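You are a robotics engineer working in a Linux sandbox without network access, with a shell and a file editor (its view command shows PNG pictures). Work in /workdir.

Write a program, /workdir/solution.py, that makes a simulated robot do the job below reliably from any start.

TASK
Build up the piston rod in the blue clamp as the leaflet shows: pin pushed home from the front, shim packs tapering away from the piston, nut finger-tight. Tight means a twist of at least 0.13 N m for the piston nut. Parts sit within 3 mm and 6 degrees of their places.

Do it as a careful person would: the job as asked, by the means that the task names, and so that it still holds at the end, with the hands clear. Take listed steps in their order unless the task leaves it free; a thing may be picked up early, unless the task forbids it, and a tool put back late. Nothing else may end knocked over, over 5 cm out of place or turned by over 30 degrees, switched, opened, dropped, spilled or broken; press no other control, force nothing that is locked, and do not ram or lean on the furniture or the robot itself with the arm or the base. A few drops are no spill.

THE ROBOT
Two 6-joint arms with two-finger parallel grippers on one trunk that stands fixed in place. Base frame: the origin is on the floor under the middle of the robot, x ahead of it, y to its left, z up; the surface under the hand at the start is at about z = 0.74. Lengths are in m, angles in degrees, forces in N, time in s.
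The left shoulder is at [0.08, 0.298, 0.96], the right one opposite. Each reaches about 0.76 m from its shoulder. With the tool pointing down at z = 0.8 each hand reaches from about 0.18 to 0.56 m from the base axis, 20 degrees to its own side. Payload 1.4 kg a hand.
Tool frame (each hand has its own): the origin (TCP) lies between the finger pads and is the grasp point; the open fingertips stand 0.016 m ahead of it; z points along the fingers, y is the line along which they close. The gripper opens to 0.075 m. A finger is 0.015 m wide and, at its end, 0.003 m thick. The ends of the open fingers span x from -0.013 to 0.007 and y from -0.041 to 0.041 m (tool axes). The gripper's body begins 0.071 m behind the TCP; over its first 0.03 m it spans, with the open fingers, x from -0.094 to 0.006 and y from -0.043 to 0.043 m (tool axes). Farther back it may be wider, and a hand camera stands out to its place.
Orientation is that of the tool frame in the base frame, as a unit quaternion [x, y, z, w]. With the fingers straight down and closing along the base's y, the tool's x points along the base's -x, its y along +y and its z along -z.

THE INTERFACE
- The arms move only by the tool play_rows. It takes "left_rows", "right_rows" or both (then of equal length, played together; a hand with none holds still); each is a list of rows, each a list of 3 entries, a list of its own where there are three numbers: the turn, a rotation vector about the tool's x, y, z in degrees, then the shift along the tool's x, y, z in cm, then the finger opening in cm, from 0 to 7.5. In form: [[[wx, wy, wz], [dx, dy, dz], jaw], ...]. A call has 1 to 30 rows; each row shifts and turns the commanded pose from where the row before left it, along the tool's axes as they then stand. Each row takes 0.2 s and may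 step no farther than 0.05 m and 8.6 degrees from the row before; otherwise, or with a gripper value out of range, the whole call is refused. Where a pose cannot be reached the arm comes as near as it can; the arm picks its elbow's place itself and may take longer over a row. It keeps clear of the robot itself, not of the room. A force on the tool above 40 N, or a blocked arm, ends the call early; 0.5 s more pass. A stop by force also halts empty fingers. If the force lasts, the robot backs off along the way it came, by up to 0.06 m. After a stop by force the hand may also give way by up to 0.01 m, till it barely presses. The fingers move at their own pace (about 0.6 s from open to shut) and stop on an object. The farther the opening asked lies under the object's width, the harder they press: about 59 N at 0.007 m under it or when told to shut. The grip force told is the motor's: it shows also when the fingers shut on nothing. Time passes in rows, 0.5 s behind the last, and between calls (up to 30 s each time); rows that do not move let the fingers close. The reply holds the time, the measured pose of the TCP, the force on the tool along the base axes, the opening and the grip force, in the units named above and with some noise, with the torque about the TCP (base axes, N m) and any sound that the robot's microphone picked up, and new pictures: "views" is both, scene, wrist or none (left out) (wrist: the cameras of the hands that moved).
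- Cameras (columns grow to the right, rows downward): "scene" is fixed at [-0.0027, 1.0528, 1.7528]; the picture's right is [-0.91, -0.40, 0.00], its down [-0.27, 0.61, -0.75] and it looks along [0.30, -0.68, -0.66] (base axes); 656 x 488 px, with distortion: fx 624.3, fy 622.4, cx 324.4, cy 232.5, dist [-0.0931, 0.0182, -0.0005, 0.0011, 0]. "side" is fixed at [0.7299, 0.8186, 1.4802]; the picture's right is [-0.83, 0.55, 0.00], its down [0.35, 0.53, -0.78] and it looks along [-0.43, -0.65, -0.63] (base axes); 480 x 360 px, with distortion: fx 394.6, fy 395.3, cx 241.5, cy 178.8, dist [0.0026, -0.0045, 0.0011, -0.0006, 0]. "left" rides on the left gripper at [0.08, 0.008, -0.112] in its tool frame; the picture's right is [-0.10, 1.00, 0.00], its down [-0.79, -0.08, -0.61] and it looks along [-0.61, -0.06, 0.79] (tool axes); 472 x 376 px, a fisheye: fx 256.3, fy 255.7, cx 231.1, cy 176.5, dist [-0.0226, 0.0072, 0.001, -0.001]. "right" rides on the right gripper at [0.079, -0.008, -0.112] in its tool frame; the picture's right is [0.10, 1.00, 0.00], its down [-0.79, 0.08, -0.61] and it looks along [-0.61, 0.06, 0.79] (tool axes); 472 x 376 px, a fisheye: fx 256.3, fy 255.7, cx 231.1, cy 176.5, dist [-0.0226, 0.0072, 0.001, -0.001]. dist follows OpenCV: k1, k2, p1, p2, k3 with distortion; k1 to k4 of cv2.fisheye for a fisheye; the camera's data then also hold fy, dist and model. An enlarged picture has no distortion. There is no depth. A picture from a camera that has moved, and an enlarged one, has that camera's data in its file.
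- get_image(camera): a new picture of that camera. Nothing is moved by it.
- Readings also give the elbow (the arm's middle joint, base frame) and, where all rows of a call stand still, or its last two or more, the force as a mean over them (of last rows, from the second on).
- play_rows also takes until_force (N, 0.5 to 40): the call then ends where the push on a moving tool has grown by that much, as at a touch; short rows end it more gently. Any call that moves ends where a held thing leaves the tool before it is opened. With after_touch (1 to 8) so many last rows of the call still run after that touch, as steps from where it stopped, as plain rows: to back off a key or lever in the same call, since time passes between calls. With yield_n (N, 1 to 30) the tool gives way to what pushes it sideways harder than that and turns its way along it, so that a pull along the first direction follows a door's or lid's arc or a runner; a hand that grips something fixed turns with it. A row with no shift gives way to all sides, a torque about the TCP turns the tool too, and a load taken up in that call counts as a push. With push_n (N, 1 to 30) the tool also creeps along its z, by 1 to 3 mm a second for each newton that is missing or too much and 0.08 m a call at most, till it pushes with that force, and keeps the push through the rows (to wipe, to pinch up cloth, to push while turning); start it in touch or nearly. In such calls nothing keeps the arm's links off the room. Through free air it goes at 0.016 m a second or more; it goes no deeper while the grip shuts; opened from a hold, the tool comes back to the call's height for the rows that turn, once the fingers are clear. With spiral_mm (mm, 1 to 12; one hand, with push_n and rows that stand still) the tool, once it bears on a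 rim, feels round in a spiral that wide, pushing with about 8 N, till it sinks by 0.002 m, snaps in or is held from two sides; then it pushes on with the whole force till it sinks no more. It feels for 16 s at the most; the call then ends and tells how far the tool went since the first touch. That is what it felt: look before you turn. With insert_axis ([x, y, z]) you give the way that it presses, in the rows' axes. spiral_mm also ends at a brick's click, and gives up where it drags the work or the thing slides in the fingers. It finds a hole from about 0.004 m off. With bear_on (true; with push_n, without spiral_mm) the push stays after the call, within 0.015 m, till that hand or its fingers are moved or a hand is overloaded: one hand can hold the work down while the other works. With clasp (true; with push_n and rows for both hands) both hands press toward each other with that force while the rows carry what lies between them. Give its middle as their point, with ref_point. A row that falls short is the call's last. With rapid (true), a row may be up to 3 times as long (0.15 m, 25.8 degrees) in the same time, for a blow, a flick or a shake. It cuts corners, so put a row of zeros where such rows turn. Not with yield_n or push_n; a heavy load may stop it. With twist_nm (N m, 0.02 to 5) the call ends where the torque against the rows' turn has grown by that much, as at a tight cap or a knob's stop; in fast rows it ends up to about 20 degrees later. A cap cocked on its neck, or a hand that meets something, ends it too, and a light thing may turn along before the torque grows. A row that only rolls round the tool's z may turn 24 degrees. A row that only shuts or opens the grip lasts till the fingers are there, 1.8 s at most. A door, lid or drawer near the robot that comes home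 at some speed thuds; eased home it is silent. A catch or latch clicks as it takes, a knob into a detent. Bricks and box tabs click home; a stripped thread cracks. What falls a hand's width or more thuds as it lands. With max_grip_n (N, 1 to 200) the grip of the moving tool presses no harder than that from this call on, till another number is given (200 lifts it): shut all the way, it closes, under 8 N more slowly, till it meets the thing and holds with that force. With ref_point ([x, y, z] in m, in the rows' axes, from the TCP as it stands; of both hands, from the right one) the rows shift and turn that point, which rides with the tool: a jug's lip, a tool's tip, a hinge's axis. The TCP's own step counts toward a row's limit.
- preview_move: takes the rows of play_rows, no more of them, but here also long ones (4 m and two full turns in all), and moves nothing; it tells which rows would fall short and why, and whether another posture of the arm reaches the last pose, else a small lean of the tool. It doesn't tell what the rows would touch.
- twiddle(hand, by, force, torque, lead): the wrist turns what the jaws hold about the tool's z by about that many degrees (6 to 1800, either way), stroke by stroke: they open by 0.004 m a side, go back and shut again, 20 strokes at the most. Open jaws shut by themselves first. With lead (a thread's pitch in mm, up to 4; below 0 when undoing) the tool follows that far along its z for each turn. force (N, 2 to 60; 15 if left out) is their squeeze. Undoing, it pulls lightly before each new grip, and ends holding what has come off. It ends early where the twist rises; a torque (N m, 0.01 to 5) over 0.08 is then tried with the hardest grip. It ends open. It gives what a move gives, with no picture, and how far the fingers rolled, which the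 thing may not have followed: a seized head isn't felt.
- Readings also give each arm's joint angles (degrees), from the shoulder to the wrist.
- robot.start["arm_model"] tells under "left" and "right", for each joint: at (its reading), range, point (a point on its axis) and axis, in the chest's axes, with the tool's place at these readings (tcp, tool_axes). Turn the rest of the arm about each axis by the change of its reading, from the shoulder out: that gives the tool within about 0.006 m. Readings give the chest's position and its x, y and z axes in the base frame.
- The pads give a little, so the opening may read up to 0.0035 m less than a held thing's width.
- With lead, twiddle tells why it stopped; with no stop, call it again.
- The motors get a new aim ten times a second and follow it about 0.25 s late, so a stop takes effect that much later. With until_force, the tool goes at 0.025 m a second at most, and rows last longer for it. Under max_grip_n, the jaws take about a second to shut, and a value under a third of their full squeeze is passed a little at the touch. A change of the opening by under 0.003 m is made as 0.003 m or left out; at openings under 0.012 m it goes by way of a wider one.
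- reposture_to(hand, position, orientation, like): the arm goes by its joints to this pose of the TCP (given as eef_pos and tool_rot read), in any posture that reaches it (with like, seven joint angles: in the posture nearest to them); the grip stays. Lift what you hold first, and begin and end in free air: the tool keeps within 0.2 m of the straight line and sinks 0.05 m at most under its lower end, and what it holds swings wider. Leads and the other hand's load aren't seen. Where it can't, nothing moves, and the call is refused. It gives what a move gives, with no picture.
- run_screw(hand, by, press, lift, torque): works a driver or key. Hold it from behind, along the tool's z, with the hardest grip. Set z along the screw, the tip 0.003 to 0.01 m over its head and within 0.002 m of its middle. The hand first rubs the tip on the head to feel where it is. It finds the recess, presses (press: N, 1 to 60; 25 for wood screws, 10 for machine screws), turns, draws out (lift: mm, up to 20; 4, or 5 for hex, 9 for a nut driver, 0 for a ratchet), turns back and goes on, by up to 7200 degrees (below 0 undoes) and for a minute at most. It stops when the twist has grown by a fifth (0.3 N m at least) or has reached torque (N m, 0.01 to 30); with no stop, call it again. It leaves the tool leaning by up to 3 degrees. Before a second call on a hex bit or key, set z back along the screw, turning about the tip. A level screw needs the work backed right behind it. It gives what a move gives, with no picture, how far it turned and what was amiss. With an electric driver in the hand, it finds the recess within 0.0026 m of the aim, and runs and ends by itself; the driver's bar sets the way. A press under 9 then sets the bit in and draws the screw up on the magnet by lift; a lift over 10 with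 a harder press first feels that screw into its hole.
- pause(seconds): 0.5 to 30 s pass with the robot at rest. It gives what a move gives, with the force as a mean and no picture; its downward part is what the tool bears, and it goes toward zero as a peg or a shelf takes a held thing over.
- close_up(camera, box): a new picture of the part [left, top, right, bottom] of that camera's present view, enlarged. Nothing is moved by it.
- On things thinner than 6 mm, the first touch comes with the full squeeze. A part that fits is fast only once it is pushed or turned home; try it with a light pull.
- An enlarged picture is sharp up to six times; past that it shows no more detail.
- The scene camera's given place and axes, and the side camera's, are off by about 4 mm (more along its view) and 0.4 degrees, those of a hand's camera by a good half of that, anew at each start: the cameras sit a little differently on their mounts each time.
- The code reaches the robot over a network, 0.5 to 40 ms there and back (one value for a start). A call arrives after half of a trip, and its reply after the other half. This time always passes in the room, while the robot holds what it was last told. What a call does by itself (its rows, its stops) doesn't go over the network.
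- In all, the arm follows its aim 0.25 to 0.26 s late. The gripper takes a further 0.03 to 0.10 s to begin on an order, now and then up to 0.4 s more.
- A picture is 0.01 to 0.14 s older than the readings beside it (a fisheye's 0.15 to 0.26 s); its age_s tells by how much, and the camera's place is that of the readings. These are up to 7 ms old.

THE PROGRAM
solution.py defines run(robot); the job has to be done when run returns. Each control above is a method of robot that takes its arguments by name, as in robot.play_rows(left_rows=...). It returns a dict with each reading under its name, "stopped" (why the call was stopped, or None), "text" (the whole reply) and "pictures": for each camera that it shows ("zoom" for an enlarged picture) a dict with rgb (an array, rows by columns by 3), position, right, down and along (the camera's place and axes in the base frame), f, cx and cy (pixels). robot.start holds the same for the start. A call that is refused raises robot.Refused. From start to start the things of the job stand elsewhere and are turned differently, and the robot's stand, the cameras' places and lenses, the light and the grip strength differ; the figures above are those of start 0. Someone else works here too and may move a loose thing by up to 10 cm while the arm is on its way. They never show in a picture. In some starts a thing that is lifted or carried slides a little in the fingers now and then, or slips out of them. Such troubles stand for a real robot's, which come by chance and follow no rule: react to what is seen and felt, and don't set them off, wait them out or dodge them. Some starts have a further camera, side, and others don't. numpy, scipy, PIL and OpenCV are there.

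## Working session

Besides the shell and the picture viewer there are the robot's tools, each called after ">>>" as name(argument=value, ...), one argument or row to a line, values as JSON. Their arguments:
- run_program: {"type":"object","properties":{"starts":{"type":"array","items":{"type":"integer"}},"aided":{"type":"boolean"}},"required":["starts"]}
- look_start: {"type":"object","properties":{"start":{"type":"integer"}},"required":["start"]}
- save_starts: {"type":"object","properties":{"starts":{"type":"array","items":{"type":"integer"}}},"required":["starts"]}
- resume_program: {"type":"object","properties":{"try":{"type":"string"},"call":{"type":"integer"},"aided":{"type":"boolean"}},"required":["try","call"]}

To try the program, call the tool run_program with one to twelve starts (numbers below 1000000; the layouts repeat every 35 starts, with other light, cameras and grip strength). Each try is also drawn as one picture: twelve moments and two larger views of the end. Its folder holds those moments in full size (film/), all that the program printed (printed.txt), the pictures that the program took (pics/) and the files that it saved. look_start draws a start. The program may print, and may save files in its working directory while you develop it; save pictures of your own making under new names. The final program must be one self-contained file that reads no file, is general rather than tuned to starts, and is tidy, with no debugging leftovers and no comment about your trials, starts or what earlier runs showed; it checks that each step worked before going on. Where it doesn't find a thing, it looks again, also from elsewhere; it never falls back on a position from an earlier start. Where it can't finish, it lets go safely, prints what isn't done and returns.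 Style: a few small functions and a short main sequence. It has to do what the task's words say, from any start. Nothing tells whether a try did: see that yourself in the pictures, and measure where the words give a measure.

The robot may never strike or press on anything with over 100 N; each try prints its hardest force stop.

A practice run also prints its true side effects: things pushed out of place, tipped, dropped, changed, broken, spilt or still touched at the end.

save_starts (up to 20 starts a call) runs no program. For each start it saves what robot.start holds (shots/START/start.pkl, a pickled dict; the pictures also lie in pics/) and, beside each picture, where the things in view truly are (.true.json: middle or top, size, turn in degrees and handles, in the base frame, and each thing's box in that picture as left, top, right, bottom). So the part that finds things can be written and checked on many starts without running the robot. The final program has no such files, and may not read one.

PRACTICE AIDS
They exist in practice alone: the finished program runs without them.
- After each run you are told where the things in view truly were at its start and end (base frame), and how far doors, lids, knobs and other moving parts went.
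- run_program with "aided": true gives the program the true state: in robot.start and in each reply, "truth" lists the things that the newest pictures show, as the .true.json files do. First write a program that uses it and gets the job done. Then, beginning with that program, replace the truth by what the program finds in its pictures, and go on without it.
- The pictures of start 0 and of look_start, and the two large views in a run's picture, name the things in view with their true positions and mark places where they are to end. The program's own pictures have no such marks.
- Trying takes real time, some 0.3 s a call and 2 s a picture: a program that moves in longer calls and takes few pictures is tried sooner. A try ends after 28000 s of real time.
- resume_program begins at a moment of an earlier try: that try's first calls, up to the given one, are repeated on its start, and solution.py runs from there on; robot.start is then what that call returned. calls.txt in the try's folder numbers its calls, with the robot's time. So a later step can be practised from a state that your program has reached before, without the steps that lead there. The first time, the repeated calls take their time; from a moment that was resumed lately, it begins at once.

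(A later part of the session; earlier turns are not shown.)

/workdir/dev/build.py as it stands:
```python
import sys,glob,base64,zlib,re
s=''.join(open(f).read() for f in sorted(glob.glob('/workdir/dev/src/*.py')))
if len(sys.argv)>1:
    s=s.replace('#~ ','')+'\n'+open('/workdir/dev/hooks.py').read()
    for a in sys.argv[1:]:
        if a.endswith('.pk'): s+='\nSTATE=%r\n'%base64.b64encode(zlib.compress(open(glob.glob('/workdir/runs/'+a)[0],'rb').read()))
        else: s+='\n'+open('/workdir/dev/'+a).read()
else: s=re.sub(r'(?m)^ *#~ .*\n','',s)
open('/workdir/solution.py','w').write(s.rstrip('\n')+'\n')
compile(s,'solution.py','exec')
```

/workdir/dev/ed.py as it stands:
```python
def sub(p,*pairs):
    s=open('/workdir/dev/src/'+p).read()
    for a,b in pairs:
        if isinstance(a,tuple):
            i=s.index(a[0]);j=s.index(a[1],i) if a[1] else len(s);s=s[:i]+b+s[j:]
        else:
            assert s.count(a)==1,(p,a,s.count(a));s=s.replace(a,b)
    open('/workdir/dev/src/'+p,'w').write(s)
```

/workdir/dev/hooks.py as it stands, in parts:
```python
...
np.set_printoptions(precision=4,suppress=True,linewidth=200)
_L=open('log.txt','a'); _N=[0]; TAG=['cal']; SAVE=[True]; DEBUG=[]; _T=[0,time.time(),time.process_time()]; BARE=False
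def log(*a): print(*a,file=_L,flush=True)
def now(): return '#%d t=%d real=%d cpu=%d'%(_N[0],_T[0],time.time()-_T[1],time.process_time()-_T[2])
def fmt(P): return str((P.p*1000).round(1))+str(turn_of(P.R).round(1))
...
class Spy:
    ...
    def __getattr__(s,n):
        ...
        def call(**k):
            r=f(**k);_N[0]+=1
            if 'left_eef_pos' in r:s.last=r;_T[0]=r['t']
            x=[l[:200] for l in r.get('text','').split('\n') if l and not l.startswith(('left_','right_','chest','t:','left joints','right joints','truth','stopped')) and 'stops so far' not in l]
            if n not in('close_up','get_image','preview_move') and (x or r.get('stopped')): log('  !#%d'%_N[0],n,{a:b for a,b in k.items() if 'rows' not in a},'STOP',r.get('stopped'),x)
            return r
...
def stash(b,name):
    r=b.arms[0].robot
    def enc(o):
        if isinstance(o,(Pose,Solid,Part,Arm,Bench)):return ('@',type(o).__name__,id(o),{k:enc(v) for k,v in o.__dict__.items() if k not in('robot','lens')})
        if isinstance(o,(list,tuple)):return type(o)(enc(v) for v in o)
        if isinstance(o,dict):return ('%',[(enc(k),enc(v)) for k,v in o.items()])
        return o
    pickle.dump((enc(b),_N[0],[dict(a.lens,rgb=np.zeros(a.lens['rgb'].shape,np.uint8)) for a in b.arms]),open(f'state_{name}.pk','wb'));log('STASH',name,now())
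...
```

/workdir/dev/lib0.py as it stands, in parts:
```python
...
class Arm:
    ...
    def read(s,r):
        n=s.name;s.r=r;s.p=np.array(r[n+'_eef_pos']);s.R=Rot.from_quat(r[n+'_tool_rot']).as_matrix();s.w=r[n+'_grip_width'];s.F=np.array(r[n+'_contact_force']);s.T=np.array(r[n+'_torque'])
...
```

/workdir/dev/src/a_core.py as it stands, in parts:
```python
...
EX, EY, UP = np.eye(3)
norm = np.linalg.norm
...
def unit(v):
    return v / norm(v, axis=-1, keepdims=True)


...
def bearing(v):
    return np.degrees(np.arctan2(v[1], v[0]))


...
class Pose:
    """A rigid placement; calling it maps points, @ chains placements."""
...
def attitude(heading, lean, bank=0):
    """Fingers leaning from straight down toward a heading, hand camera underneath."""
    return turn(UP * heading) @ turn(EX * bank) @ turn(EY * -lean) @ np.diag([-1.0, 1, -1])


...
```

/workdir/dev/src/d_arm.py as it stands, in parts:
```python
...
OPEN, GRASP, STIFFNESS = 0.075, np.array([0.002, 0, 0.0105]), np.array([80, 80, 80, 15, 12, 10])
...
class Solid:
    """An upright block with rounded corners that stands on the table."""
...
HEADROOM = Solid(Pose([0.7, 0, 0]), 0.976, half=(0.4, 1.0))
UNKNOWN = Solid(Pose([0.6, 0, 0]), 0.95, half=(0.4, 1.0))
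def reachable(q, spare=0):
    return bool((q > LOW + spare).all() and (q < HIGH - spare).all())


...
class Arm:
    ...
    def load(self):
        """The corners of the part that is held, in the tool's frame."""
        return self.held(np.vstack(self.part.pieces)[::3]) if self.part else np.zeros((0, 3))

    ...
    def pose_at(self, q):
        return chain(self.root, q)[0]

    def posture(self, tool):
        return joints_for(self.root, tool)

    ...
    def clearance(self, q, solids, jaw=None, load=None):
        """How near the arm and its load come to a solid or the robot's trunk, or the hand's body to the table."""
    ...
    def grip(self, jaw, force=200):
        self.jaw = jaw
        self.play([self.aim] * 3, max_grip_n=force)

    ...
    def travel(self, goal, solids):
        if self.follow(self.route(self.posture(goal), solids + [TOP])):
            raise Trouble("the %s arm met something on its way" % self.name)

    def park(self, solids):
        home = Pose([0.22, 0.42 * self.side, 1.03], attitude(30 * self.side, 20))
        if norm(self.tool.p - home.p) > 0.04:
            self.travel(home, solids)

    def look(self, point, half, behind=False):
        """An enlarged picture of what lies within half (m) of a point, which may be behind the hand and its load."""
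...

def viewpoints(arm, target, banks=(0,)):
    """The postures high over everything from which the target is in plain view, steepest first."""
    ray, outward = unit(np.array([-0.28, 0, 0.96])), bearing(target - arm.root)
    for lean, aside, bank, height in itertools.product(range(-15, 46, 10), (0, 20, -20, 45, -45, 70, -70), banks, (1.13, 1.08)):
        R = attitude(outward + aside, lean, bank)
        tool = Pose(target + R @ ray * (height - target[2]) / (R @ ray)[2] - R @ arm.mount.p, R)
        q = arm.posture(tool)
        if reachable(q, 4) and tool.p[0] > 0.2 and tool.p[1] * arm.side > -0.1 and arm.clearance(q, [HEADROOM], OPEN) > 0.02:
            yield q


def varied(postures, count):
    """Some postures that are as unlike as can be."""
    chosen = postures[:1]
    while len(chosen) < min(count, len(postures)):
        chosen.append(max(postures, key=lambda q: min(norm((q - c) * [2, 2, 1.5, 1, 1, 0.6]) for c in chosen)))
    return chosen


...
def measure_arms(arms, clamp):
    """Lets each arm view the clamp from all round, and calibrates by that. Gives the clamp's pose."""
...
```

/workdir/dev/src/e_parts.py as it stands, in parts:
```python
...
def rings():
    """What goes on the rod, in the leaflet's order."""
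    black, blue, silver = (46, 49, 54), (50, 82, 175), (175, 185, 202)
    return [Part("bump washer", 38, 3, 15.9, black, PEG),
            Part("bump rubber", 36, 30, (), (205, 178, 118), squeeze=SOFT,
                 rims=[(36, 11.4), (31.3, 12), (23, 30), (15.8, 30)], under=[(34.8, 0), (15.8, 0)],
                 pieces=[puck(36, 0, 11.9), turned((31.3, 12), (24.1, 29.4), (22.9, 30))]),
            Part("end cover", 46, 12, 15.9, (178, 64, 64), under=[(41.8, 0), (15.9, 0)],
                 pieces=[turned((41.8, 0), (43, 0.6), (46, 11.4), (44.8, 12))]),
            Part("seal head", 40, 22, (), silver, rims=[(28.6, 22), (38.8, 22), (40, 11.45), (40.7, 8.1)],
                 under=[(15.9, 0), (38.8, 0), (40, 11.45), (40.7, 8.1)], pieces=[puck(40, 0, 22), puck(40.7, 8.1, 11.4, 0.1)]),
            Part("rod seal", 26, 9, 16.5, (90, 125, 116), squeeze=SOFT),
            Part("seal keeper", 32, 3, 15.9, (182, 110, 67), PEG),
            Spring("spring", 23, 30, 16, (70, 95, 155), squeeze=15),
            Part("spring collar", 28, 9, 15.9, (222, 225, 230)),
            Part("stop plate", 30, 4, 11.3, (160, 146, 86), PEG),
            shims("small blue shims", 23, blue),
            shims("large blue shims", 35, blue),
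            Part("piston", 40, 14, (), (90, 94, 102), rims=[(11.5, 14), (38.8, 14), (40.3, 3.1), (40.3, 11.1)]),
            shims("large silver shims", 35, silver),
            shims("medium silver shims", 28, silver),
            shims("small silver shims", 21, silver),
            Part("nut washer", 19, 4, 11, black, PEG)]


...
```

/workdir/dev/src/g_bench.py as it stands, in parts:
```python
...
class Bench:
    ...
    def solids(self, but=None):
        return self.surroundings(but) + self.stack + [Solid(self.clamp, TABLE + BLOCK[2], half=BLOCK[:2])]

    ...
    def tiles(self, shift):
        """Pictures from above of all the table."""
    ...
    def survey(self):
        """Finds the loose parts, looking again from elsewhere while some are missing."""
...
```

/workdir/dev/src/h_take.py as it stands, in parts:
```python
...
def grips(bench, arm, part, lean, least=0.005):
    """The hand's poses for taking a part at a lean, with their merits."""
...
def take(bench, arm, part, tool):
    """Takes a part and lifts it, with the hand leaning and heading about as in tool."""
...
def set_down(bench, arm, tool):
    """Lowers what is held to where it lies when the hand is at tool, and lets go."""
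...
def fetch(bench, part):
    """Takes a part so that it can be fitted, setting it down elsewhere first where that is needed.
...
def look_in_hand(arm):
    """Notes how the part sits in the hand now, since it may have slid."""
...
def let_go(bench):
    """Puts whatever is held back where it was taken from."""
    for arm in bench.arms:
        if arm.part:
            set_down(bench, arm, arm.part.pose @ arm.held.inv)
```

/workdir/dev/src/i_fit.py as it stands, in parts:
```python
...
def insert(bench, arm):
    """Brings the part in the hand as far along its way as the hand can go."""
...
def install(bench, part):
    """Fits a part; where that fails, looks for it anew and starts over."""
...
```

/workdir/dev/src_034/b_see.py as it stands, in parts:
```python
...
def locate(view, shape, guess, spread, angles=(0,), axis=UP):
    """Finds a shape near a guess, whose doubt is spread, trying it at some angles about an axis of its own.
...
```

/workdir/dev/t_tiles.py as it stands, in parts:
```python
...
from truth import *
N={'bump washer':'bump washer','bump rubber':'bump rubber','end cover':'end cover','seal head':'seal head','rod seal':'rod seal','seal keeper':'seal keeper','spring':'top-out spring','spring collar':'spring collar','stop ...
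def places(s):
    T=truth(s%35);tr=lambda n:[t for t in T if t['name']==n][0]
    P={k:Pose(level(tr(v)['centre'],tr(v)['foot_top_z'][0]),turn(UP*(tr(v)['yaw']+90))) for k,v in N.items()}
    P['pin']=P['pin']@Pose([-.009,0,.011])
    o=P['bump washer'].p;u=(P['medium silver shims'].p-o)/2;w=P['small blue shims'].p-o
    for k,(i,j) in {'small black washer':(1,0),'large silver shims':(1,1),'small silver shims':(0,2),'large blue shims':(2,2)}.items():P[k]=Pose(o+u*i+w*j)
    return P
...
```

```bash
cd /workdir/dev; python3 - <<'E'
from ed import *
sub('d_arm.py',(('def viewpoints(','def varied('),'''def viewpoints(arm, target, banks=(0,), heights=(1.13, 1.08), solids=(HEADROOM,)):
    """The postures with the camera at one of these heights from which the target is in plain view, steepest first."""
    ray, outward = unit(np.array([-0.28, 0, 0.96])), bearing(target - arm.root)
    for lean, aside, bank, height in itertools.product(range(-15, 46, 10), (0, 20, -20, 45, -45, 70, -70), banks, heights):
        R = attitude(outward + aside, lean, bank)
        tool = Pose(target + R @ ray * (height - target[2]) / (R @ ray)[2] - R @ arm.mount.p, R)
        q = arm.posture(tool)
        if reachable(q, 4) and tool.p[0] > 0.2 and tool.p[1] * arm.side > -0.1 and arm.clearance(q, solids, OPEN) > 0.02:
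            yield q


'''))
s=open('hooks.py').read()
s=s.replace("            r=f(**k);_N[0]+=1\n","""            drop=n=='play_rows' and DROP[0] is not None
            if drop:
                key=[a for a in k if a.endswith('_rows')][0];rows=k[key];j=int(DROP[0]*len(rows));DROP[0]=None
                k[key]=rows[:j]+[[a,b,6.5] for a,b,c in rows[j:j+3]];log(' DROP at row',j,'of',len(rows))
            r=f(**k);_N[0]+=1
            if drop:r['stopped']='injected: the held thing left the tool';log(' dropped near',r[key[:-5]+'_eef_pos'])
            for t in r.get('truth') or ():TRUTH[t['name'],t['size'][0],tuple(np.round(t['centre'],2))]=t
""").replace("BARE=False","BARE=False; DROP=[None]; TRUTH={}")
open('hooks.py','w').write(s)
E
cat > z4.py <<'E'
NAMES={'spring':'top-out spring','piston':'banded piston','rod':'eyed piston rod','pin':'clamp pin'}
def truth_of(part,origin):
    T=[t for t in TRUTH.values() if (t['name']==NAMES.get(part.name,part.name)) or ('shim' in part.name and 'shim' in t['name'] and abs(t['size'][0]-part.width)<.0007)
       or (part.name=='nut washer' and 'washer' in t['name'] and t['size'][0]<.02) or (part.name=='nut' and 'nut' in t['name'] and 'washer' not in t['name'])]
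    if 'large' in part.name:T=[t for t in T if all(norm(np.array(t['centre'])-o)>.025 for o in origin)]
    return T[-1] if T else None
def drop(bench,part,rng):
    log('== drop',part.name,now())
    arm,put=fetch(bench,part)
    for other in bench.arms:
        if other is not arm:other.park(bench.solids())
    DROP[0]=rng.uniform(.1,1)
    try:bench.travel(arm,put+part.way*-.016+UP*.004)
    except Trouble as t:log('TROUBLE',t)
    DROP[0]=None;part.pose=None;bench.loose.remove(part);arm.grip(OPEN)
def near(bench,part,p):
    for arm in sorted(bench.arms,key=lambda a:norm(p-a.root)):
        for q in itertools.islice(viewpoints(arm,p,(0,),(.93,.98,1.03),bench.solids()),2):
            arm.jaw=OPEN
            try:bench.travel(arm,arm.pose_at(q))
            except Trouble:continue
            TAG[0]=part.name.replace(' ','')+'_near';return arm.look(p,.12 if part is bench.rod else .055,True)
def pinch(bench,part,v,p,rng):
    pose,sh=locate(v,part.shape,Pose(p-part.middle),[2,2,8,.009,.009,.004]);log(' pinch seen',pose.p,round(sh,2))
    if sh<.55:return
    part.pose,part.on_stand,part.astray=pose,False,True
    for lean in (45,15,-15) if 'shim' in part.name else (45,):
        G=[(e,arm,t) for arm in bench.arms for e,t in grips(bench,arm,part,lean,.001)]
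        if not G:log(' PINCH',part.name,lean,'no grip');continue
        e,arm,t=max(G,key=lambda g:g[0])
        try:
            take(bench,arm,part,t);look_in_hand(arm);log(' PINCH',part.name,lean,'held',arm.width,fmt(arm.held))
            set_down(bench,arm,part.pose@arm.held.inv)
        except Trouble as x:log(' PINCH',part.name,lean,'FAIL',x);let_go(bench)
    part.pose=None
def build(bench):
    bench.arms[1].park([UNKNOWN])
    bench.clamp = measure_arms(bench.arms, bench.clamp)
    bench.survey();stash(bench,'first')
    rng=np.random.default_rng(int(bench.clamp.p[0]*1e6));order=list(rng.permutation(bench.loose[2:]))[:14]
    for part in bench.loose[:2]:
        if rng.uniform()<.4:order.insert(0,part)
        else:
            try:install(bench,part)
            except Trouble as t:log('FAILED',t)
    for r in range(0,len(order),4):
        done=[]
        for part in order[r:r+4]:
            try:
                if part.pose:drop(bench,part,rng);done.append(part)
            except Trouble as t:log('TROUBLE',t);let_go(bench)
        bench.park();TRUTH.clear();log('ROUND',r//4,now());views=list(bench.tiles([0,0,0]))
        origin=[p.pose.p for p in bench.loose if 'large' in p.name and p.pose]
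        T={p.name:truth_of(p,origin) for p in done}
        for p in done:
            t=T[p.name];log('FELL',p.name,t and (t['centre'],t['tilt'],t['yaw'],t['foot_top_z']))
        pickle.dump((T,dict(TRUTH),[v.name for v in views]),open('round%d.pk'%(r//4),'wb'));stash(bench,'round%d'%(r//4))
        for p in done:
            t=T[p.name]
            if t and t['centre'][2]>.7:
                c=np.array(t['centre']);v=near(bench,p,c)
                if v and p.height<.005 and np.ptp(t['foot_top_z'])<.006 and c[2]<.756:pinch(bench,p,v,c,rng)
                bench.stands[p,1]=[Solid(Pose(c),t['foot_top_z'][1],.11 if p is bench.rod else p.radius+.01)]
        if time.time()-_T[1]>3000:break
E
python3 build.py z4.py
```

```text
(no output)
```

>>> run_program(
  starts=[2,6,13,17,20,26,28,31],
  aided=true,
)

```text
start 2: the program ran to its end; ended at 856 s after 795 calls; force stops 0; side effects: none; picture: runs/036_start2/film.png
truly, at the start (base frame, m): eyed piston rod middle [0.518, 0.403, 0.852], turned -63.0 degrees; clamp pin middle [0.564, 0.315, 0.772], turned -63.0 degrees; bump washer middle [0.489, -0.062, 0.763], turned -59.0 degrees; bump rubber middle [0.43, 0.615, 0.755], turned -116.0 degrees; end cover middle [0.688, -0.028, 0.746], turned -53.0 degrees; seal head middle [0.695, 0.521, 0.751], turned -83.0 degrees; rod seal middle [0.354, 0.241, 0.744], turned 15.0 degrees; seal keeper middle [0.402, -0.197, 0.763], turned -59.0 degrees; top-out spring middle [0.368, 0.163, 0.755], turned -54.0 degrees; spring collar middle [0.464, 0.514, 0.744], turned 58.0 degrees; stop plate middle [0.5, -0.223, 0.764], turned -59.0 degrees; small shim pack middle [0.526, -0.124, 0.763], turned -59.0 degrees; large shim pack middle [0.438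, -0.26, 0.763], turned -59.0 degrees; banded piston middle [0.374, 0.363, 0.747], turned -86.0 degrees; large shim pack middle [0.464, -0.161, 0.763], turned -59.0 degrees; medium shim pack middle [0.365, -0.135, 0.763], turned -59.0 degrees
truly, at the end (base frame, m): eyed piston rod middle [0.57, 0.198, 0.764], turned -87.0 degrees; clamp pin middle [0.518, 0.13, 0.788], turned -90.0 degrees; bump washer middle [0.523, 0.049, 0.749], turned 60.0 degrees; bump rubber middle [0.43, 0.615, 0.755], turned -116.0 degrees; end cover middle [0.42, 0.094, 0.746], turned -160.0 degrees; seal head middle [0.684, 0.193, 0.76], turned 138.0 degrees; rod seal middle [0.533, 0.152, 0.806], turned 34.0 degrees; seal keeper middle [0.449, -0.14, 0.758], turned -62.0 degrees; top-out spring middle [0.418, 0.146, 0.755], turned -53.0 degrees; spring collar middle [0.495, 0.483, 0.744], turned 54.0 degrees; stop plate middle [0.498, -0.22, 0.764], turned -61.0 degrees; small shim pack middle [0.537, -0.014, 0.741], turned -119.0 degrees; large shim pack middle [0.52, -0.138, 0.76], turned -50.0 degrees; banded piston middle [0.374, 0.363, 0.747], turned -86.0 degrees; large shim pack middle [0.541, -0.045, 0.747], turned -59.0 degrees; medium shim pack middle [0.403, -0.119, 0.751], turned -50.0 degrees

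start 6: the program ran to its end; ended at 1015 s after 862 calls; force stops 0; side effects: vr seal on the floor; picture: runs/036_start6/film.png
truly, at the start (base frame, m): eyed piston rod middle [0.487, 0.321, 0.852], turned -127.0 degrees; clamp pin middle [0.428, 0.24, 0.772], turned -127.0 degrees; bump washer middle [0.47, -0.171, 0.763], turned -92.0 degrees; bump rubber middle [0.319, 0.445, 0.755], turned -44.0 degrees; end cover middle [0.496, -0.017, 0.746], turned -77.0 degrees; seal head middle [0.304, 0.133, 0.751], turned 176.0 degrees; rod seal middle [0.214, -0.105, 0.744], turned -73.0 degrees; seal keeper middle [0.323, -0.238, 0.763], turned -92.0 degrees; top-out spring middle [0.263, 0.055, 0.755], turned -77.0 degrees; spring collar middle [0.197, 0.297, 0.744], turned 52.0 degrees; stop plate middle [0.393, -0.313, 0.764], turned -92.0 degrees; small shim pack middle [0.467, -0.243, 0.763], turned -92.0 degrees; large shim pack middle [0.321, -0.31, 0.763], turned -92.0 degrees; banded piston middle [0.303, 0.209, 0.747], turned -120.0 degrees; large shim pack middle [0.395, -0.241, 0.763], turned -92.0 degrees; medium shim pack middle [0.326, -0.166, 0.763], turned -92.0 degrees
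truly, at the end (base frame, m):

start 13: the program ran to its end; ended at 987 s after 895 calls; force stops 0; side effects: none; picture: runs/036_start13/film.png
truly, at the start (base frame, m): eyed piston rod middle [0.427, 0.345, 0.852], turned -57.0 degrees; clamp pin middle [0.483, 0.262, 0.772], turned -57.0 degrees; bump washer middle [0.565, -0.138, 0.763], turned -94.0 degrees; bump rubber middle [0.292, 0.545, 0.755], turned -88.0 degrees; end cover middle [0.593, 0.037, 0.746], turned -118.0 degrees; seal head middle [0.207, 0.402, 0.751], turned -135.0 degrees; rod seal middle [0.237, 0.076, 0.744], turned 172.0 degrees; seal keeper middle [0.416, -0.199, 0.763], turned -94.0 degrees; top-out spring middle [0.344, 0.043, 0.755], turned -40.0 degrees; spring collar middle [0.325, 0.113, 0.744], turned 162.0 degrees; stop plate middle [0.482, -0.276, 0.764], turned -94.0 degrees; small shim pack middle [0.559, -0.21, 0.763], turned -94.0 degrees; large shim pack middle [0.41, -0.271, 0.763], turned -94.0 degrees; banded piston middle [0.301, 0.232, 0.747], turned -95.0 degrees; large shim pack middle [0.488, -0.205, 0.763], turned -94.0 degrees; medium shim pack middle [0.421, -0.127, 0.763], turned -94.0 degrees
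truly, at the end (base frame, m): eyed piston rod middle [0.332, 0.167, 0.748], turned -79.0 degrees; clamp pin middle [0.419, 0.08, 0.788], turned -90.0 degrees; bump washer middle [0.514, -0.01, 0.741], turned -78.0 degrees; bump rubber middle [0.292, 0.545, 0.755], turned -88.0 degrees; end cover middle [0.593, 0.037, 0.746], turned -118.0 degrees; seal head middle [0.483, 0.171, 0.751], turned 173.0 degrees; rod seal middle [0.237, 0.076, 0.744], turned 172.0 degrees; seal keeper middle [0.494, -0.057, 0.745], turned -81.0 degrees; top-out spring middle [0.306, -0.15, 0.751], turned -20.0 degrees; spring collar middle [0.242, 0.116, 0.744], turned 162.0 degrees; stop plate middle [0.514, -0.216, 0.752], turned -74.0 degrees; small shim pack middle [0.392, 0.035, 0.764], turned 5.0 degrees; large shim pack middle [0.474, -0.166, 0.751], turned -80.0 degrees; banded piston middle [0.301, 0.232, 0.747], turned -95.0 degrees; large shim pack middle [0.525, -0.217, 0.755], turned -103.0 degrees; medium shim pack middle [0.445, -0.082, 0.747], turned -97.0 degrees

start 17: the program ran to its end; ended at 693 s after 638 calls; force stops 0; side effects: vr piston on the floor; picture: runs/036_start17/film.png
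truly, at the start (base frame, m): eyed piston rod middle [0.588, 0.451, 0.852], turned -88.0 degrees; clamp pin middle [0.592, 0.351, 0.772], turned -88.0 degrees; bump washer middle [0.537, -0.059, 0.763], turned -97.0 degrees; bump rubber middle [0.39, 0.192, 0.755], turned 74.0 degrees; end cover middle [0.433, 0.264, 0.746], turned 8.0 degrees; seal head middle [0.29, 0.538, 0.751], turned 32.0 degrees; rod seal middle [0.35, 0.466, 0.744], turned -58.0 degrees; seal keeper middle [0.386, -0.112, 0.763], turned -97.0 degrees; top-out spring middle [0.366, 0.048, 0.755], turned -130.0 degrees; spring collar middle [0.298, 0.35, 0.744], turned -82.0 degrees; stop plate middle [0.448, -0.193, 0.764], turned -97.0 degrees; small shim pack middle [0.528, -0.13, 0.763], turned -97.0 degrees; large shim pack middle [0.377, -0.184, 0.763], turned -97.0 degrees; banded piston middle [0.351, 0.263, 0.747], turned -50.0 degrees; large shim pack middle [0.457, -0.121, 0.763], turned -97.0 degrees; medium shim pack middle [0.394, -0.041, 0.763], turned -97.0 degrees
truly, at the end (base frame, m):

start 20: the program ran to its end; ended at 1562 s after 1350 calls; force stops 0; side effects: none; picture: runs/036_start20/film.png
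truly, at the start (base frame, m): eyed piston rod middle [0.496, 0.377, 0.852], turned -86.0 degrees; clamp pin middle [0.504, 0.277, 0.772], turned -86.0 degrees; bump washer middle [0.472, -0.152, 0.763], turned -111.0 degrees; bump rubber middle [0.211, 0.304, 0.755], turned -61.0 degrees; end cover middle [0.258, 0.029, 0.746], turned -124.0 degrees; seal head middle [0.313, 0.406, 0.751], turned -157.0 degrees; rod seal middle [0.196, -0.036, 0.744], turned -142.0 degrees; seal keeper middle [0.312, -0.167, 0.763], turned -111.0 degrees; top-out spring middle [0.438, 0.471, 0.755], turned 80.0 degrees; spring collar middle [0.23, 0.398, 0.744], turned 53.0 degrees; stop plate middle [0.353, -0.26, 0.764], turned -111.0 degrees; small shim pack middle [0.446, -0.219, 0.763], turned -111.0 degrees; large shim pack middle [0.286, -0.234, 0.763], turned -111.0 degrees; banded piston middle [0.36, 0.246, 0.747], turned 127.0 degrees; large shim pack middle [0.379, -0.193, 0.763], turned -111.0 degrees; medium shim pack middle [0.337, -0.1, 0.763], turned -111.0 degrees
truly, at the end (base frame, m):

start 26: the program ran to its end; ended at 885 s after 790 calls; force stops 0; side effects: vr head on the floor; picture: runs/036_start26/film.png
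truly, at the start (base frame, m): eyed piston rod middle [0.572, 0.405, 0.852], turned -100.0 degrees; clamp pin middle [0.556, 0.306, 0.772], turned -100.0 degrees; bump washer middle [0.535, -0.112, 0.763], turned -98.0 degrees; bump rubber middle [0.33, 0.438, 0.755], turned -144.0 degrees; end cover middle [0.328, 0.077, 0.746], turned 42.0 degrees; seal head middle [0.377, 0.191, 0.751], turned 151.0 degrees; rod seal middle [0.587, 0.033, 0.744], turned -89.0 degrees; seal keeper middle [0.382, -0.162, 0.763], turned -98.0 degrees; top-out spring middle [0.628, 0.015, 0.755], turned -180.0 degrees; spring collar middle [0.476, 0.516, 0.744], turned 32.0 degrees; stop plate middle [0.443, -0.244, 0.764], turned -98.0 degrees; small shim pack middle [0.525, -0.183, 0.763], turned -98.0 degrees; large shim pack middle [0.372, -0.233, 0.763], turned -98.0 degrees; banded piston middle [0.403, 0.292, 0.747], turned -25.0 degrees; large shim pack middle [0.453, -0.173, 0.763], turned -98.0 degrees; medium shim pack middle [0.393, -0.091, 0.763], turned -98.0 degrees
truly, at the end (base frame, m): eyed piston rod middle [0.581, 0.241, 0.766], turned 163.0 degrees; clamp pin middle [0.407, 0.088, 0.755], turned -98.0 degrees; bump washer middle [0.54, -0.113, 0.764], turned -100.0 degrees; bump rubber middle [0.555, 0.238, 0.755], turned 11.0 degrees; end cover middle [0.367, 0.045, 0.746], turned 42.0 degrees; seal head middle [-0.401, -2.421, 0.02], turned -106.0 degrees; rod seal middle [0.522, 0.073, 0.756], turned -82.0 degrees; seal keeper middle [0.443, -0.08, 0.751], turned -93.0 degrees; top-out spring middle [0.47, 0.093, 0.813], turned -125.0 degrees; spring collar middle [0.476, 0.516, 0.744], turned 32.0 degrees; stop plate middle [0.513, -0.195, 0.76],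 turned -89.0 degrees; small shim pack middle [0.567, -0.119, 0.751], turned -84.0 degrees; large shim pack middle [0.523, -0.037, 0.741], turned -80.0 degrees; banded piston middle [0.501, 0.181, 0.747], turned -43.0 degrees; large shim pack middle [0.506, 0.031, 0.756], turned -9.0 degrees; medium shim pack middle [0.48, 0.08, 0.787], turned -121.0 degrees

start 28: the program ran to its end; ended at 1316 s after 1148 calls; force stops 0; side effects: none; picture: runs/036_start28/film.png
truly, at the start (base frame, m): eyed piston rod middle [0.545, 0.37, 0.852], turned -106.0 degrees; clamp pin middle [0.519, 0.273, 0.772], turned -106.0 degrees; bump washer middle [0.523, -0.131, 0.763], turned -85.0 degrees; bump rubber middle [0.596, 0.143, 0.755], turned 120.0 degrees; end cover middle [0.295, 0.047, 0.746], turned 1.0 degrees; seal head middle [0.28, 0.284, 0.751], turned 40.0 degrees; rod seal middle [0.419, 0.401, 0.744], turned 144.0 degrees; seal keeper middle [0.386, -0.215, 0.763], turned -85.0 degrees; top-out spring middle [0.286, 0.109, 0.755], turned 135.0 degrees; spring collar middle [0.489, 0.141, 0.744], turned -157.0 degrees; stop plate middle [0.464, -0.281, 0.764], turned -85.0 degrees; small shim pack middle [0.529, -0.203, 0.763], turned -85.0 degrees; large shim pack middle [0.392, -0.287, 0.763], turned -85.0 degrees; banded piston middle [0.356, 0.233, 0.747], turned -110.0 degrees; large shim pack middle [0.458, -0.209, 0.763], turned -85.0 degrees; medium shim pack middle [0.38, -0.144, 0.763], turned -85.0 degrees
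truly, at the end (base frame, m): eyed piston rod middle [0.48, 0.03, 0.876], turned -90.0 degrees; clamp pin middle [0.469, 0.03, 0.788], turned -91.0 degrees; bump washer middle [0.48, 0.031, 0.932], turned -81.0 degrees; bump rubber middle [0.343, 0.535, 0.755], turned 177.0 degrees; end cover middle [0.403, 0.175, 0.746], turned 117.0 degrees; seal head middle [0.385, 0.296, 0.751], turned 43.0 degrees; rod seal middle [0.404, 0.414, 0.744], turned 145.0 degrees; seal keeper middle [0.427, -0.075, 0.741], turned -67.0 degrees; top-out spring middle [0.286, 0.109, 0.755], turned 135.0 degrees; spring collar middle [0.489, 0.141, 0.744], turned -157.0 degrees; stop plate middle [0.3, -0.039, 0.742], turned -39.0 degrees; small shim pack middle [0.443, -0.395, 0.741], turned -113.0 degrees; large shim pack middle [0.392, -0.287, 0.763], turned -85.0 degrees; banded piston middle [0.361, 0.057, 0.747], turned -148.0 degrees; large shim pack middle [0.493, -0.076, 0.741], turned -75.0 degrees; medium shim pack middle [0.435, 0.002, 0.753], turned -72.0 degrees

start 31: the program ran to its end; ended at 984 s after 868 calls; force stops 0; side effects: vr head on the floor; picture: runs/036_start31/film.png
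truly, at the start (base frame, m): eyed piston rod middle [0.497, 0.303, 0.852], turned -73.0 degrees; clamp pin middle [0.526, 0.207, 0.772], turned -73.0 degrees; bump washer middle [0.501, -0.26, 0.763], turned -100.0 degrees; bump rubber middle [0.277, 0.27, 0.755], turned -166.0 degrees; end cover middle [0.526, -0.145, 0.746], turned 179.0 degrees; seal head middle [0.385, 0.448, 0.751], turned -65.0 degrees; rod seal middle [0.271, 0.039, 0.744], turned -80.0 degrees; seal keeper middle [0.346, -0.306, 0.763], turned -100.0 degrees; top-out spring middle [0.301, -0.107, 0.755], turned 60.0 degrees; spring collar middle [0.291, 0.125, 0.744], turned -68.0 degrees; stop plate middle [0.405, -0.389, 0.764], turned -100.0 degrees; small shim pack middle [0.488, -0.331, 0.763], turned -100.0 degrees; large shim pack middle [0.334, -0.377, 0.763], turned -100.0 degrees; banded piston middle [0.268, 0.184, 0.747], turned -83.0 degrees; large shim pack middle [0.417, -0.318, 0.763], turned -100.0 degrees; medium shim pack middle [0.359, -0.235, 0.763], turned -100.0 degrees
truly, at the end (base frame, m):
```

```bash
cd /workdir; cd runs; grep -h PINCH 036*/log.txt | sed 's/  */ /g' | cut -c1-100 | sort | awk '{k=$0; sub(/held.*/,"held",k); c[k]++} END{for(k in c)print c[k],k}' | sort -k3; grep -h "TROUBLE\|FAILED" 036*/log.txt | grep -v slipped | sed 's/#.*//' | sort | uniq -c; python3 - <<'E'
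import glob,re,collections as C
D=C.defaultdict(list)
for f in sorted(glob.glob('/workdir/runs/036*/log.txt')):
    z={}
    for l in open(f):
        if l.startswith('== drop'):p=l[8:].split(' #')[0]
        if 'dropped near' in l:z[p]=eval(l.split('near')[1])
        m=re.match(r'FELL (.*?) (None|\(.*)',l)
        if m:
            t=eval(m[2]);q=z.get(m[1])
            D[m[1]].append('%d:'%((q[2]-.74)*100 if q else -1)+('?' if not t else '%d/z%d/d%d'%(t[1],(t[3][0]-.74)*1e3,100*((t[0][0]-q[0])**2+(t[0][1]-q[1])**2)**.5 if q else -1)))
for k,v in D.items():print(k,' '.join(v))
E
```

```text
2  PINCH bump washer 45 held
1  PINCH bump washer 45 no grip
1  PINCH large blue shims -15 FAIL the grip missed it
2  PINCH large blue shims -15 no grip
3  PINCH large blue shims 15 held
2  PINCH large blue shims 45 held
1  PINCH large blue shims 45 no grip
1  PINCH large silver shims -15 FAIL it slipped out of the fingers
2  PINCH large silver shims -15 no grip
2  PINCH large silver shims 15 held
1  PINCH large silver shims 15 no grip
1  PINCH large silver shims 45 held
2  PINCH large silver shims 45 no grip
1  PINCH medium silver shims -15 FAIL it slipped out of the fingers
2  PINCH medium silver shims -15 FAIL the grip missed it
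1  PINCH medium silver shims -15 no grip
3  PINCH medium silver shims 15 held
1  PINCH medium silver shims 15 no grip
1  PINCH medium silver shims 45 FAIL the grip missed it
2  PINCH medium silver shims 45 held
1  PINCH medium silver shims 45 no grip
4  PINCH seal keeper 45 held
3  PINCH small blue shims -15 no grip
2  PINCH small blue shims 15 held
1  PINCH small blue shims 15 no grip
3  PINCH small blue shims 45 no grip
1  PINCH stop plate 45 held
1  PINCH stop plate 45 no grip
      1 FAILED pin: the grip missed it
      1 TROUBLE it caught on its way in 
      5 TROUBLE it could not be brought to hand
      4 TROUBLE it is no longer where it was
      3 TROUBLE it lies out of reach
      3 TROUBLE the grip missed it 
rod 22:91/z-4/d12 18:87/z0/d4 24:89/z10/d8 19:102/z-11/d1
medium silver shims 17:0/z10/d9 26:? 17:0/z10/d10 28:0/z62/d1 27:0/z12/d4 17:0/z10/d9
large blue shims 19:180/z14/d16 22:19/z0/d0 23:0/z0/d4 25:0/z0/d9 26:10/z-1/d12 27:?
stop plate 15:0/z10/d9 27:? 13:0/z10/d9 17:36/z6/d10 29:180/z3/d11 27:165/z10/d7
nut washer 21:? 26:? 27:? 21:? 24:? 17:?
seal head 27:0/z0/d10 17:? 30:90/z-3/d17 27:150/z-4/d7 28:90/z-747/d264 27:0/z-740/d28 25:?
spring 22:90/z-4/d25 24:90/z-4/d20 18:0/z0/d6 22:0/z10/d10 29:90/z58/d1 28:90/z-2/d24 29:90/z-4/d10
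seal keeper 23:13/z-1/d8 27:? 19:23/z9/d10 27:180/z0/d10 24:0/z10/d9 29:0/z0/d5 26:0/z0/d8 27:?
nut 25:? 27:? 24:? 19:? 22:?
small blue shims 27:90/z8/d5 27:? 28:90/z58/d2 20:0/z0/d9 19:0/z10/d11 27:0/z12/d5 29:?
bump washer 25:0/z0/d10 23:? 28:157/z-3/d7 25:? 27:27/z179/d0 26:0/z0/d7 27:180/z0/d11
small silver shims 16:? 26:? 14:? 27:? 26:? 29:?
pin 7:35/z-4/d10 7:6/z-1/d4 9:153/z-4/d1
end cover 27:0/z0/d25 29:0/z0/d11 24:153/z-2/d9 22:0/z0/d2 29:5/z-1/d2 29:?
piston 28:? 25:0/z0/d7 27:0/z0/d11 23:?
large silver shims 27:? 23:20/z0/d7 22:0/z0/d9 28:170/z11/d6 28:0/z0/d7 29:6/z0/d9 20:0/z10/d7
rod seal 27:? 29:0/z62/d2 20:180/z10/d13 28:0/z12/d4 28:90/z-744/d140
spring collar 13:0/z0/d9 31:? 25:?
bump rubber 17:108/z-12/d7 28:0/z0/d17 18:? 11:108/z-9/d15
```

```bash
cd /workdir/runs; python3 - <<'E'
import glob,re,pickle
N=set()
for f in glob.glob('/workdir/runs/036*/round*.pk'):N|={k[:2] for k in pickle.load(open(f,'rb'))[1]}
print(sorted(N))
for f in sorted(glob.glob('/workdir/runs/036*/log.txt')):
    L=open(f).read().split('\n');last=0
    for i,l in enumerate(L):
        if l.startswith('=='):last=i
        if l.startswith(('TROUBLE','FAILED')) and 'slipped' not in l:
            print(f.split('/')[-2][4:],L[last][:32],'->',l[:40])
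            for x in [x for x in L[last+1:i] if x.startswith((' move',' plan',' sight',' grip'))][:3 if 'reach' not in l else 0]:print('     ',re.sub(r' +',' ',re.sub(r'rot \[.*?\]','',x))[:135])
E
```

```text
[('banded piston', 0.04), ('bump rubber', 0.036), ('bump washer', 0.038), ('clamp pin', 0.022), ('end cover', 0.046), ('eyed piston rod', 0.024), ('large shim pack', 0.035), ('medium shim pack', 0.028), ('rod seal', 0.026), ('seal head', 0.04), ('seal keeper', 0.032), ('small shim pack', 0.023), ('spring collar', 0.028), ('stop plate', 0.03), ('top-out spring', 0.023)]
start13 == drop large silver shims #528  -> TROUBLE it is no longer where it was
       plan left lean 45 45 [-50. 74. 42. 18. 0. -0.] [-31. 4. 107. 24. -0. -0.] [ 0.481 -0.2048 0.7738] [0.424 0.0818 0.9888]
       sight [ 0.5 13.4 4.2][ 0.2 -0. 2.4] 0.35 col 1.6
start13 == drop end cover #573 t=632 rea -> TROUBLE it lies out of reach
start13 == drop piston #651 t=719 real=1 -> TROUBLE it lies out of reach
start17 == drop bump rubber #573 t=625 r -> TROUBLE it lies out of reach
start20 == pin 1 #146 t=186 real=384 cpu -> TROUBLE it caught on its way in #312 t=3
       plan left lean 17 17 [-43. 23. 123. 20. 11. -39.] [-44. 19. 126. 23. 12. -43.] [0.3031 0.076 0.7857] [0.2875 0.0799 0.7998]
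       sight [-5.2 2.7 11.2][-0. 1.9 2.1] 0.77 col 1.9
       sight [-1.3 -0.7 -0.3][ 0.1 -1.5 0. ] 0.66 col 2.7
start20 == pin 2 #336 t=385 real=668 cpu -> TROUBLE the grip missed it #449 t=517 re
       plan left lean 17 17 [-44. 19. 130. 17. 11. -38.] [-45. 20. 125. 23. 12. -43.] [0.2794 0.0871 0.7857] [0.2883 0.0763 0.7991]
       sight [ 5.7 -8. -17.4][-0. -0.4 2.5] 0.67 col 1.5
       sight [-1.1 -1.6 -1.3][ 0.1 -0.6 0.1] 0.6 col 2.4
start20 == pin 3 #455 t=527 real=841 cpu -> TROUBLE the grip missed it #568 t=659 re
       plan left lean 17 17 [-44. 19. 130. 18. 11. -38.] [-45. 19. 125. 23. 12. -43.] [0.2797 0.0863 0.7858] [0.2883 0.0763 0.7991]
       sight [ 4.5 -7.8 -17.3][-0. -0.2 2.1] 0.7 col 1.6
       sight [-0.5 -0.7 -0.9][ 0.1 -1. 0.4] 0.59 col 2.3
start20 == pin 4 #574 t=670 real=1023 cp -> TROUBLE the grip missed it #687 t=801 re
       plan left lean 17 17 [-44. 19. 130. 18. 11. -38.] [-45. 19. 125. 23. 12. -43.] [0.2794 0.0866 0.7858] [0.2883 0.0763 0.7991]
       sight [ 5.4 -8. -17.7][-0. 0. 2.4] 0.64 col 1.5
       sight [-0.2 -0.9 -1.8][ 0.1 0.7 -0. ] 0.55 col 2.3
start20 == pin 4 #574 t=670 real=1023 cp -> FAILED pin: the grip missed it
       plan left lean 17 17 [-44. 19. 130. 18. 11. -38.] [-45. 19. 125. 23. 12. -43.] [0.2794 0.0866 0.7858] [0.2883 0.0763 0.7991]
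       sight [ 5.4 -8. -17.7][-0. 0. 2.4] 0.64 col 1.5
       sight [-0.2 -0.9 -1.8][ 0.1 0.7 -0. ] 0.55 col 2.3
start20 == drop rod #693 t=812 real=1201 -> TROUBLE it is no longer where it was
       plan right lean 57 57 [ 65. 38. 110. -24. -11. 7.] [ 48. 22. 122. -21. 7. -5.] [0.3166 0.1773 0.8234] [0.3784 0.0754 0.8744]
       sight [ 3.2 -7.8 13.8][ 0.5 0. 10.4] 0.25 col 0.0
start20 == drop nut #753 t=895 real=1302 -> TROUBLE it is no longer where it was
       plan left lean 35 35 [ 26. 21. 140. 30. -33. 110.] [-34. 3. 102. 40. 0. 0.] [0.2795 0.3408 0.7592] [0.379 0.0824 0.9962]
       sight [-1.8 1.2 -0.3][-0. -0. 0.5] 0.0 col 3.0
start26 == drop bump washer #694 t=772 r -> TROUBLE it is no longer where it was
       plan left lean 45 45 [-41. 62. 68. 5. 0. -0.] [-27. 11. 99. 25. 0. -0.] [ 0.5271 -0.1066 0.7737] [0.4713 0.0871 0.9887]
       sight [-9.7 2.9 -7.4][ 0. 0.3 -0.7] 0.13 col 1.5
start28 == drop end cover #364 t=435 rea -> TROUBLE it could not be brought to hand
       move left lean -0 0 [-54. 35. 113. 32. 0. 82.] [-20. 45. 95. 40. 0. -0.] [0.2964 0.043 0.7599] [0.4019 0.1733 0.76 ]
       sight [ 0.4 -2. -2. ][ 0.1 0.1 -1.9] 0.95 col 1.5
       sight [ 0.3 -0.4 0.1][ 0.1 0.1 -1.4] 0.94 col 1.7
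start28 == drop stop plate #463 t=559 re -> TROUBLE it could not be brought to hand
       move right lean -0 -0 [ 1. 50. 80. 50. 0. 0.] [ 47. 43. 100. 37. 0. -0.] [ 0.466 -0.2878 0.7753] [ 0.3014 -0.0423 0.7535]
       sight [-1.9 0.7 -3.5][ 0.3 -0.1 -0.1] 0.93 col 0.8
       sight [-0.4 1.6 0.2][-0.3 0.2 -0.2] 0.87 col 1.2
start28 == drop rod seal #655 t=777 real -> TROUBLE it could not be brought to hand
       move left lean -0 -0 [16. 47. 91. 42. 0. 0.] [18. 44. 97. 40. 0. 0.] [0.4218 0.3997 0.76 ] [0.4019 0.4121 0.76 ]
       sight [-2. 0.2 -2. ][0.1 0.1 3.1] 0.99 col 0.7
       sight [-0.3 0.1 -0.1][0. 0. 2.] 0.84 col 0.9
start28 == drop bump rubber #765 t=899 r -> TROUBLE it could not be brought to hand
       move left lean 45 45 [-16. 51. 93. -9. -0. 0.] [ 40. 25. 148. -39. 0. -0.] [0.5927 0.1434 0.7613] [0.3354 0.5264 0.7614]
       sight [-0.2 -0.8 -1.2][ 0.2 -0.5 -4.8] 0.91 col 1.6
       sight [-0.8 -0.4 0.2][-0. 0. -1.8] 0.89 col 2.3
start28 == drop seal head #975 t=1135 re -> TROUBLE it could not be brought to hand
       move left lean -15 -15 [ -4. 35. 119. 41. 0. 0.] [-1. 51. 88. 56. -0. -0.] [0.2863 0.2817 0.7606] [0.3846 0.2926 0.7607]
       sight [-4.8 -0.4 -3.8][ 0.2 -0.9 0.3] 0.74 col 0.7
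       sight [-1. -0.5 3.3][0.3 1.2 1.2] 0.89 col 0.5
```

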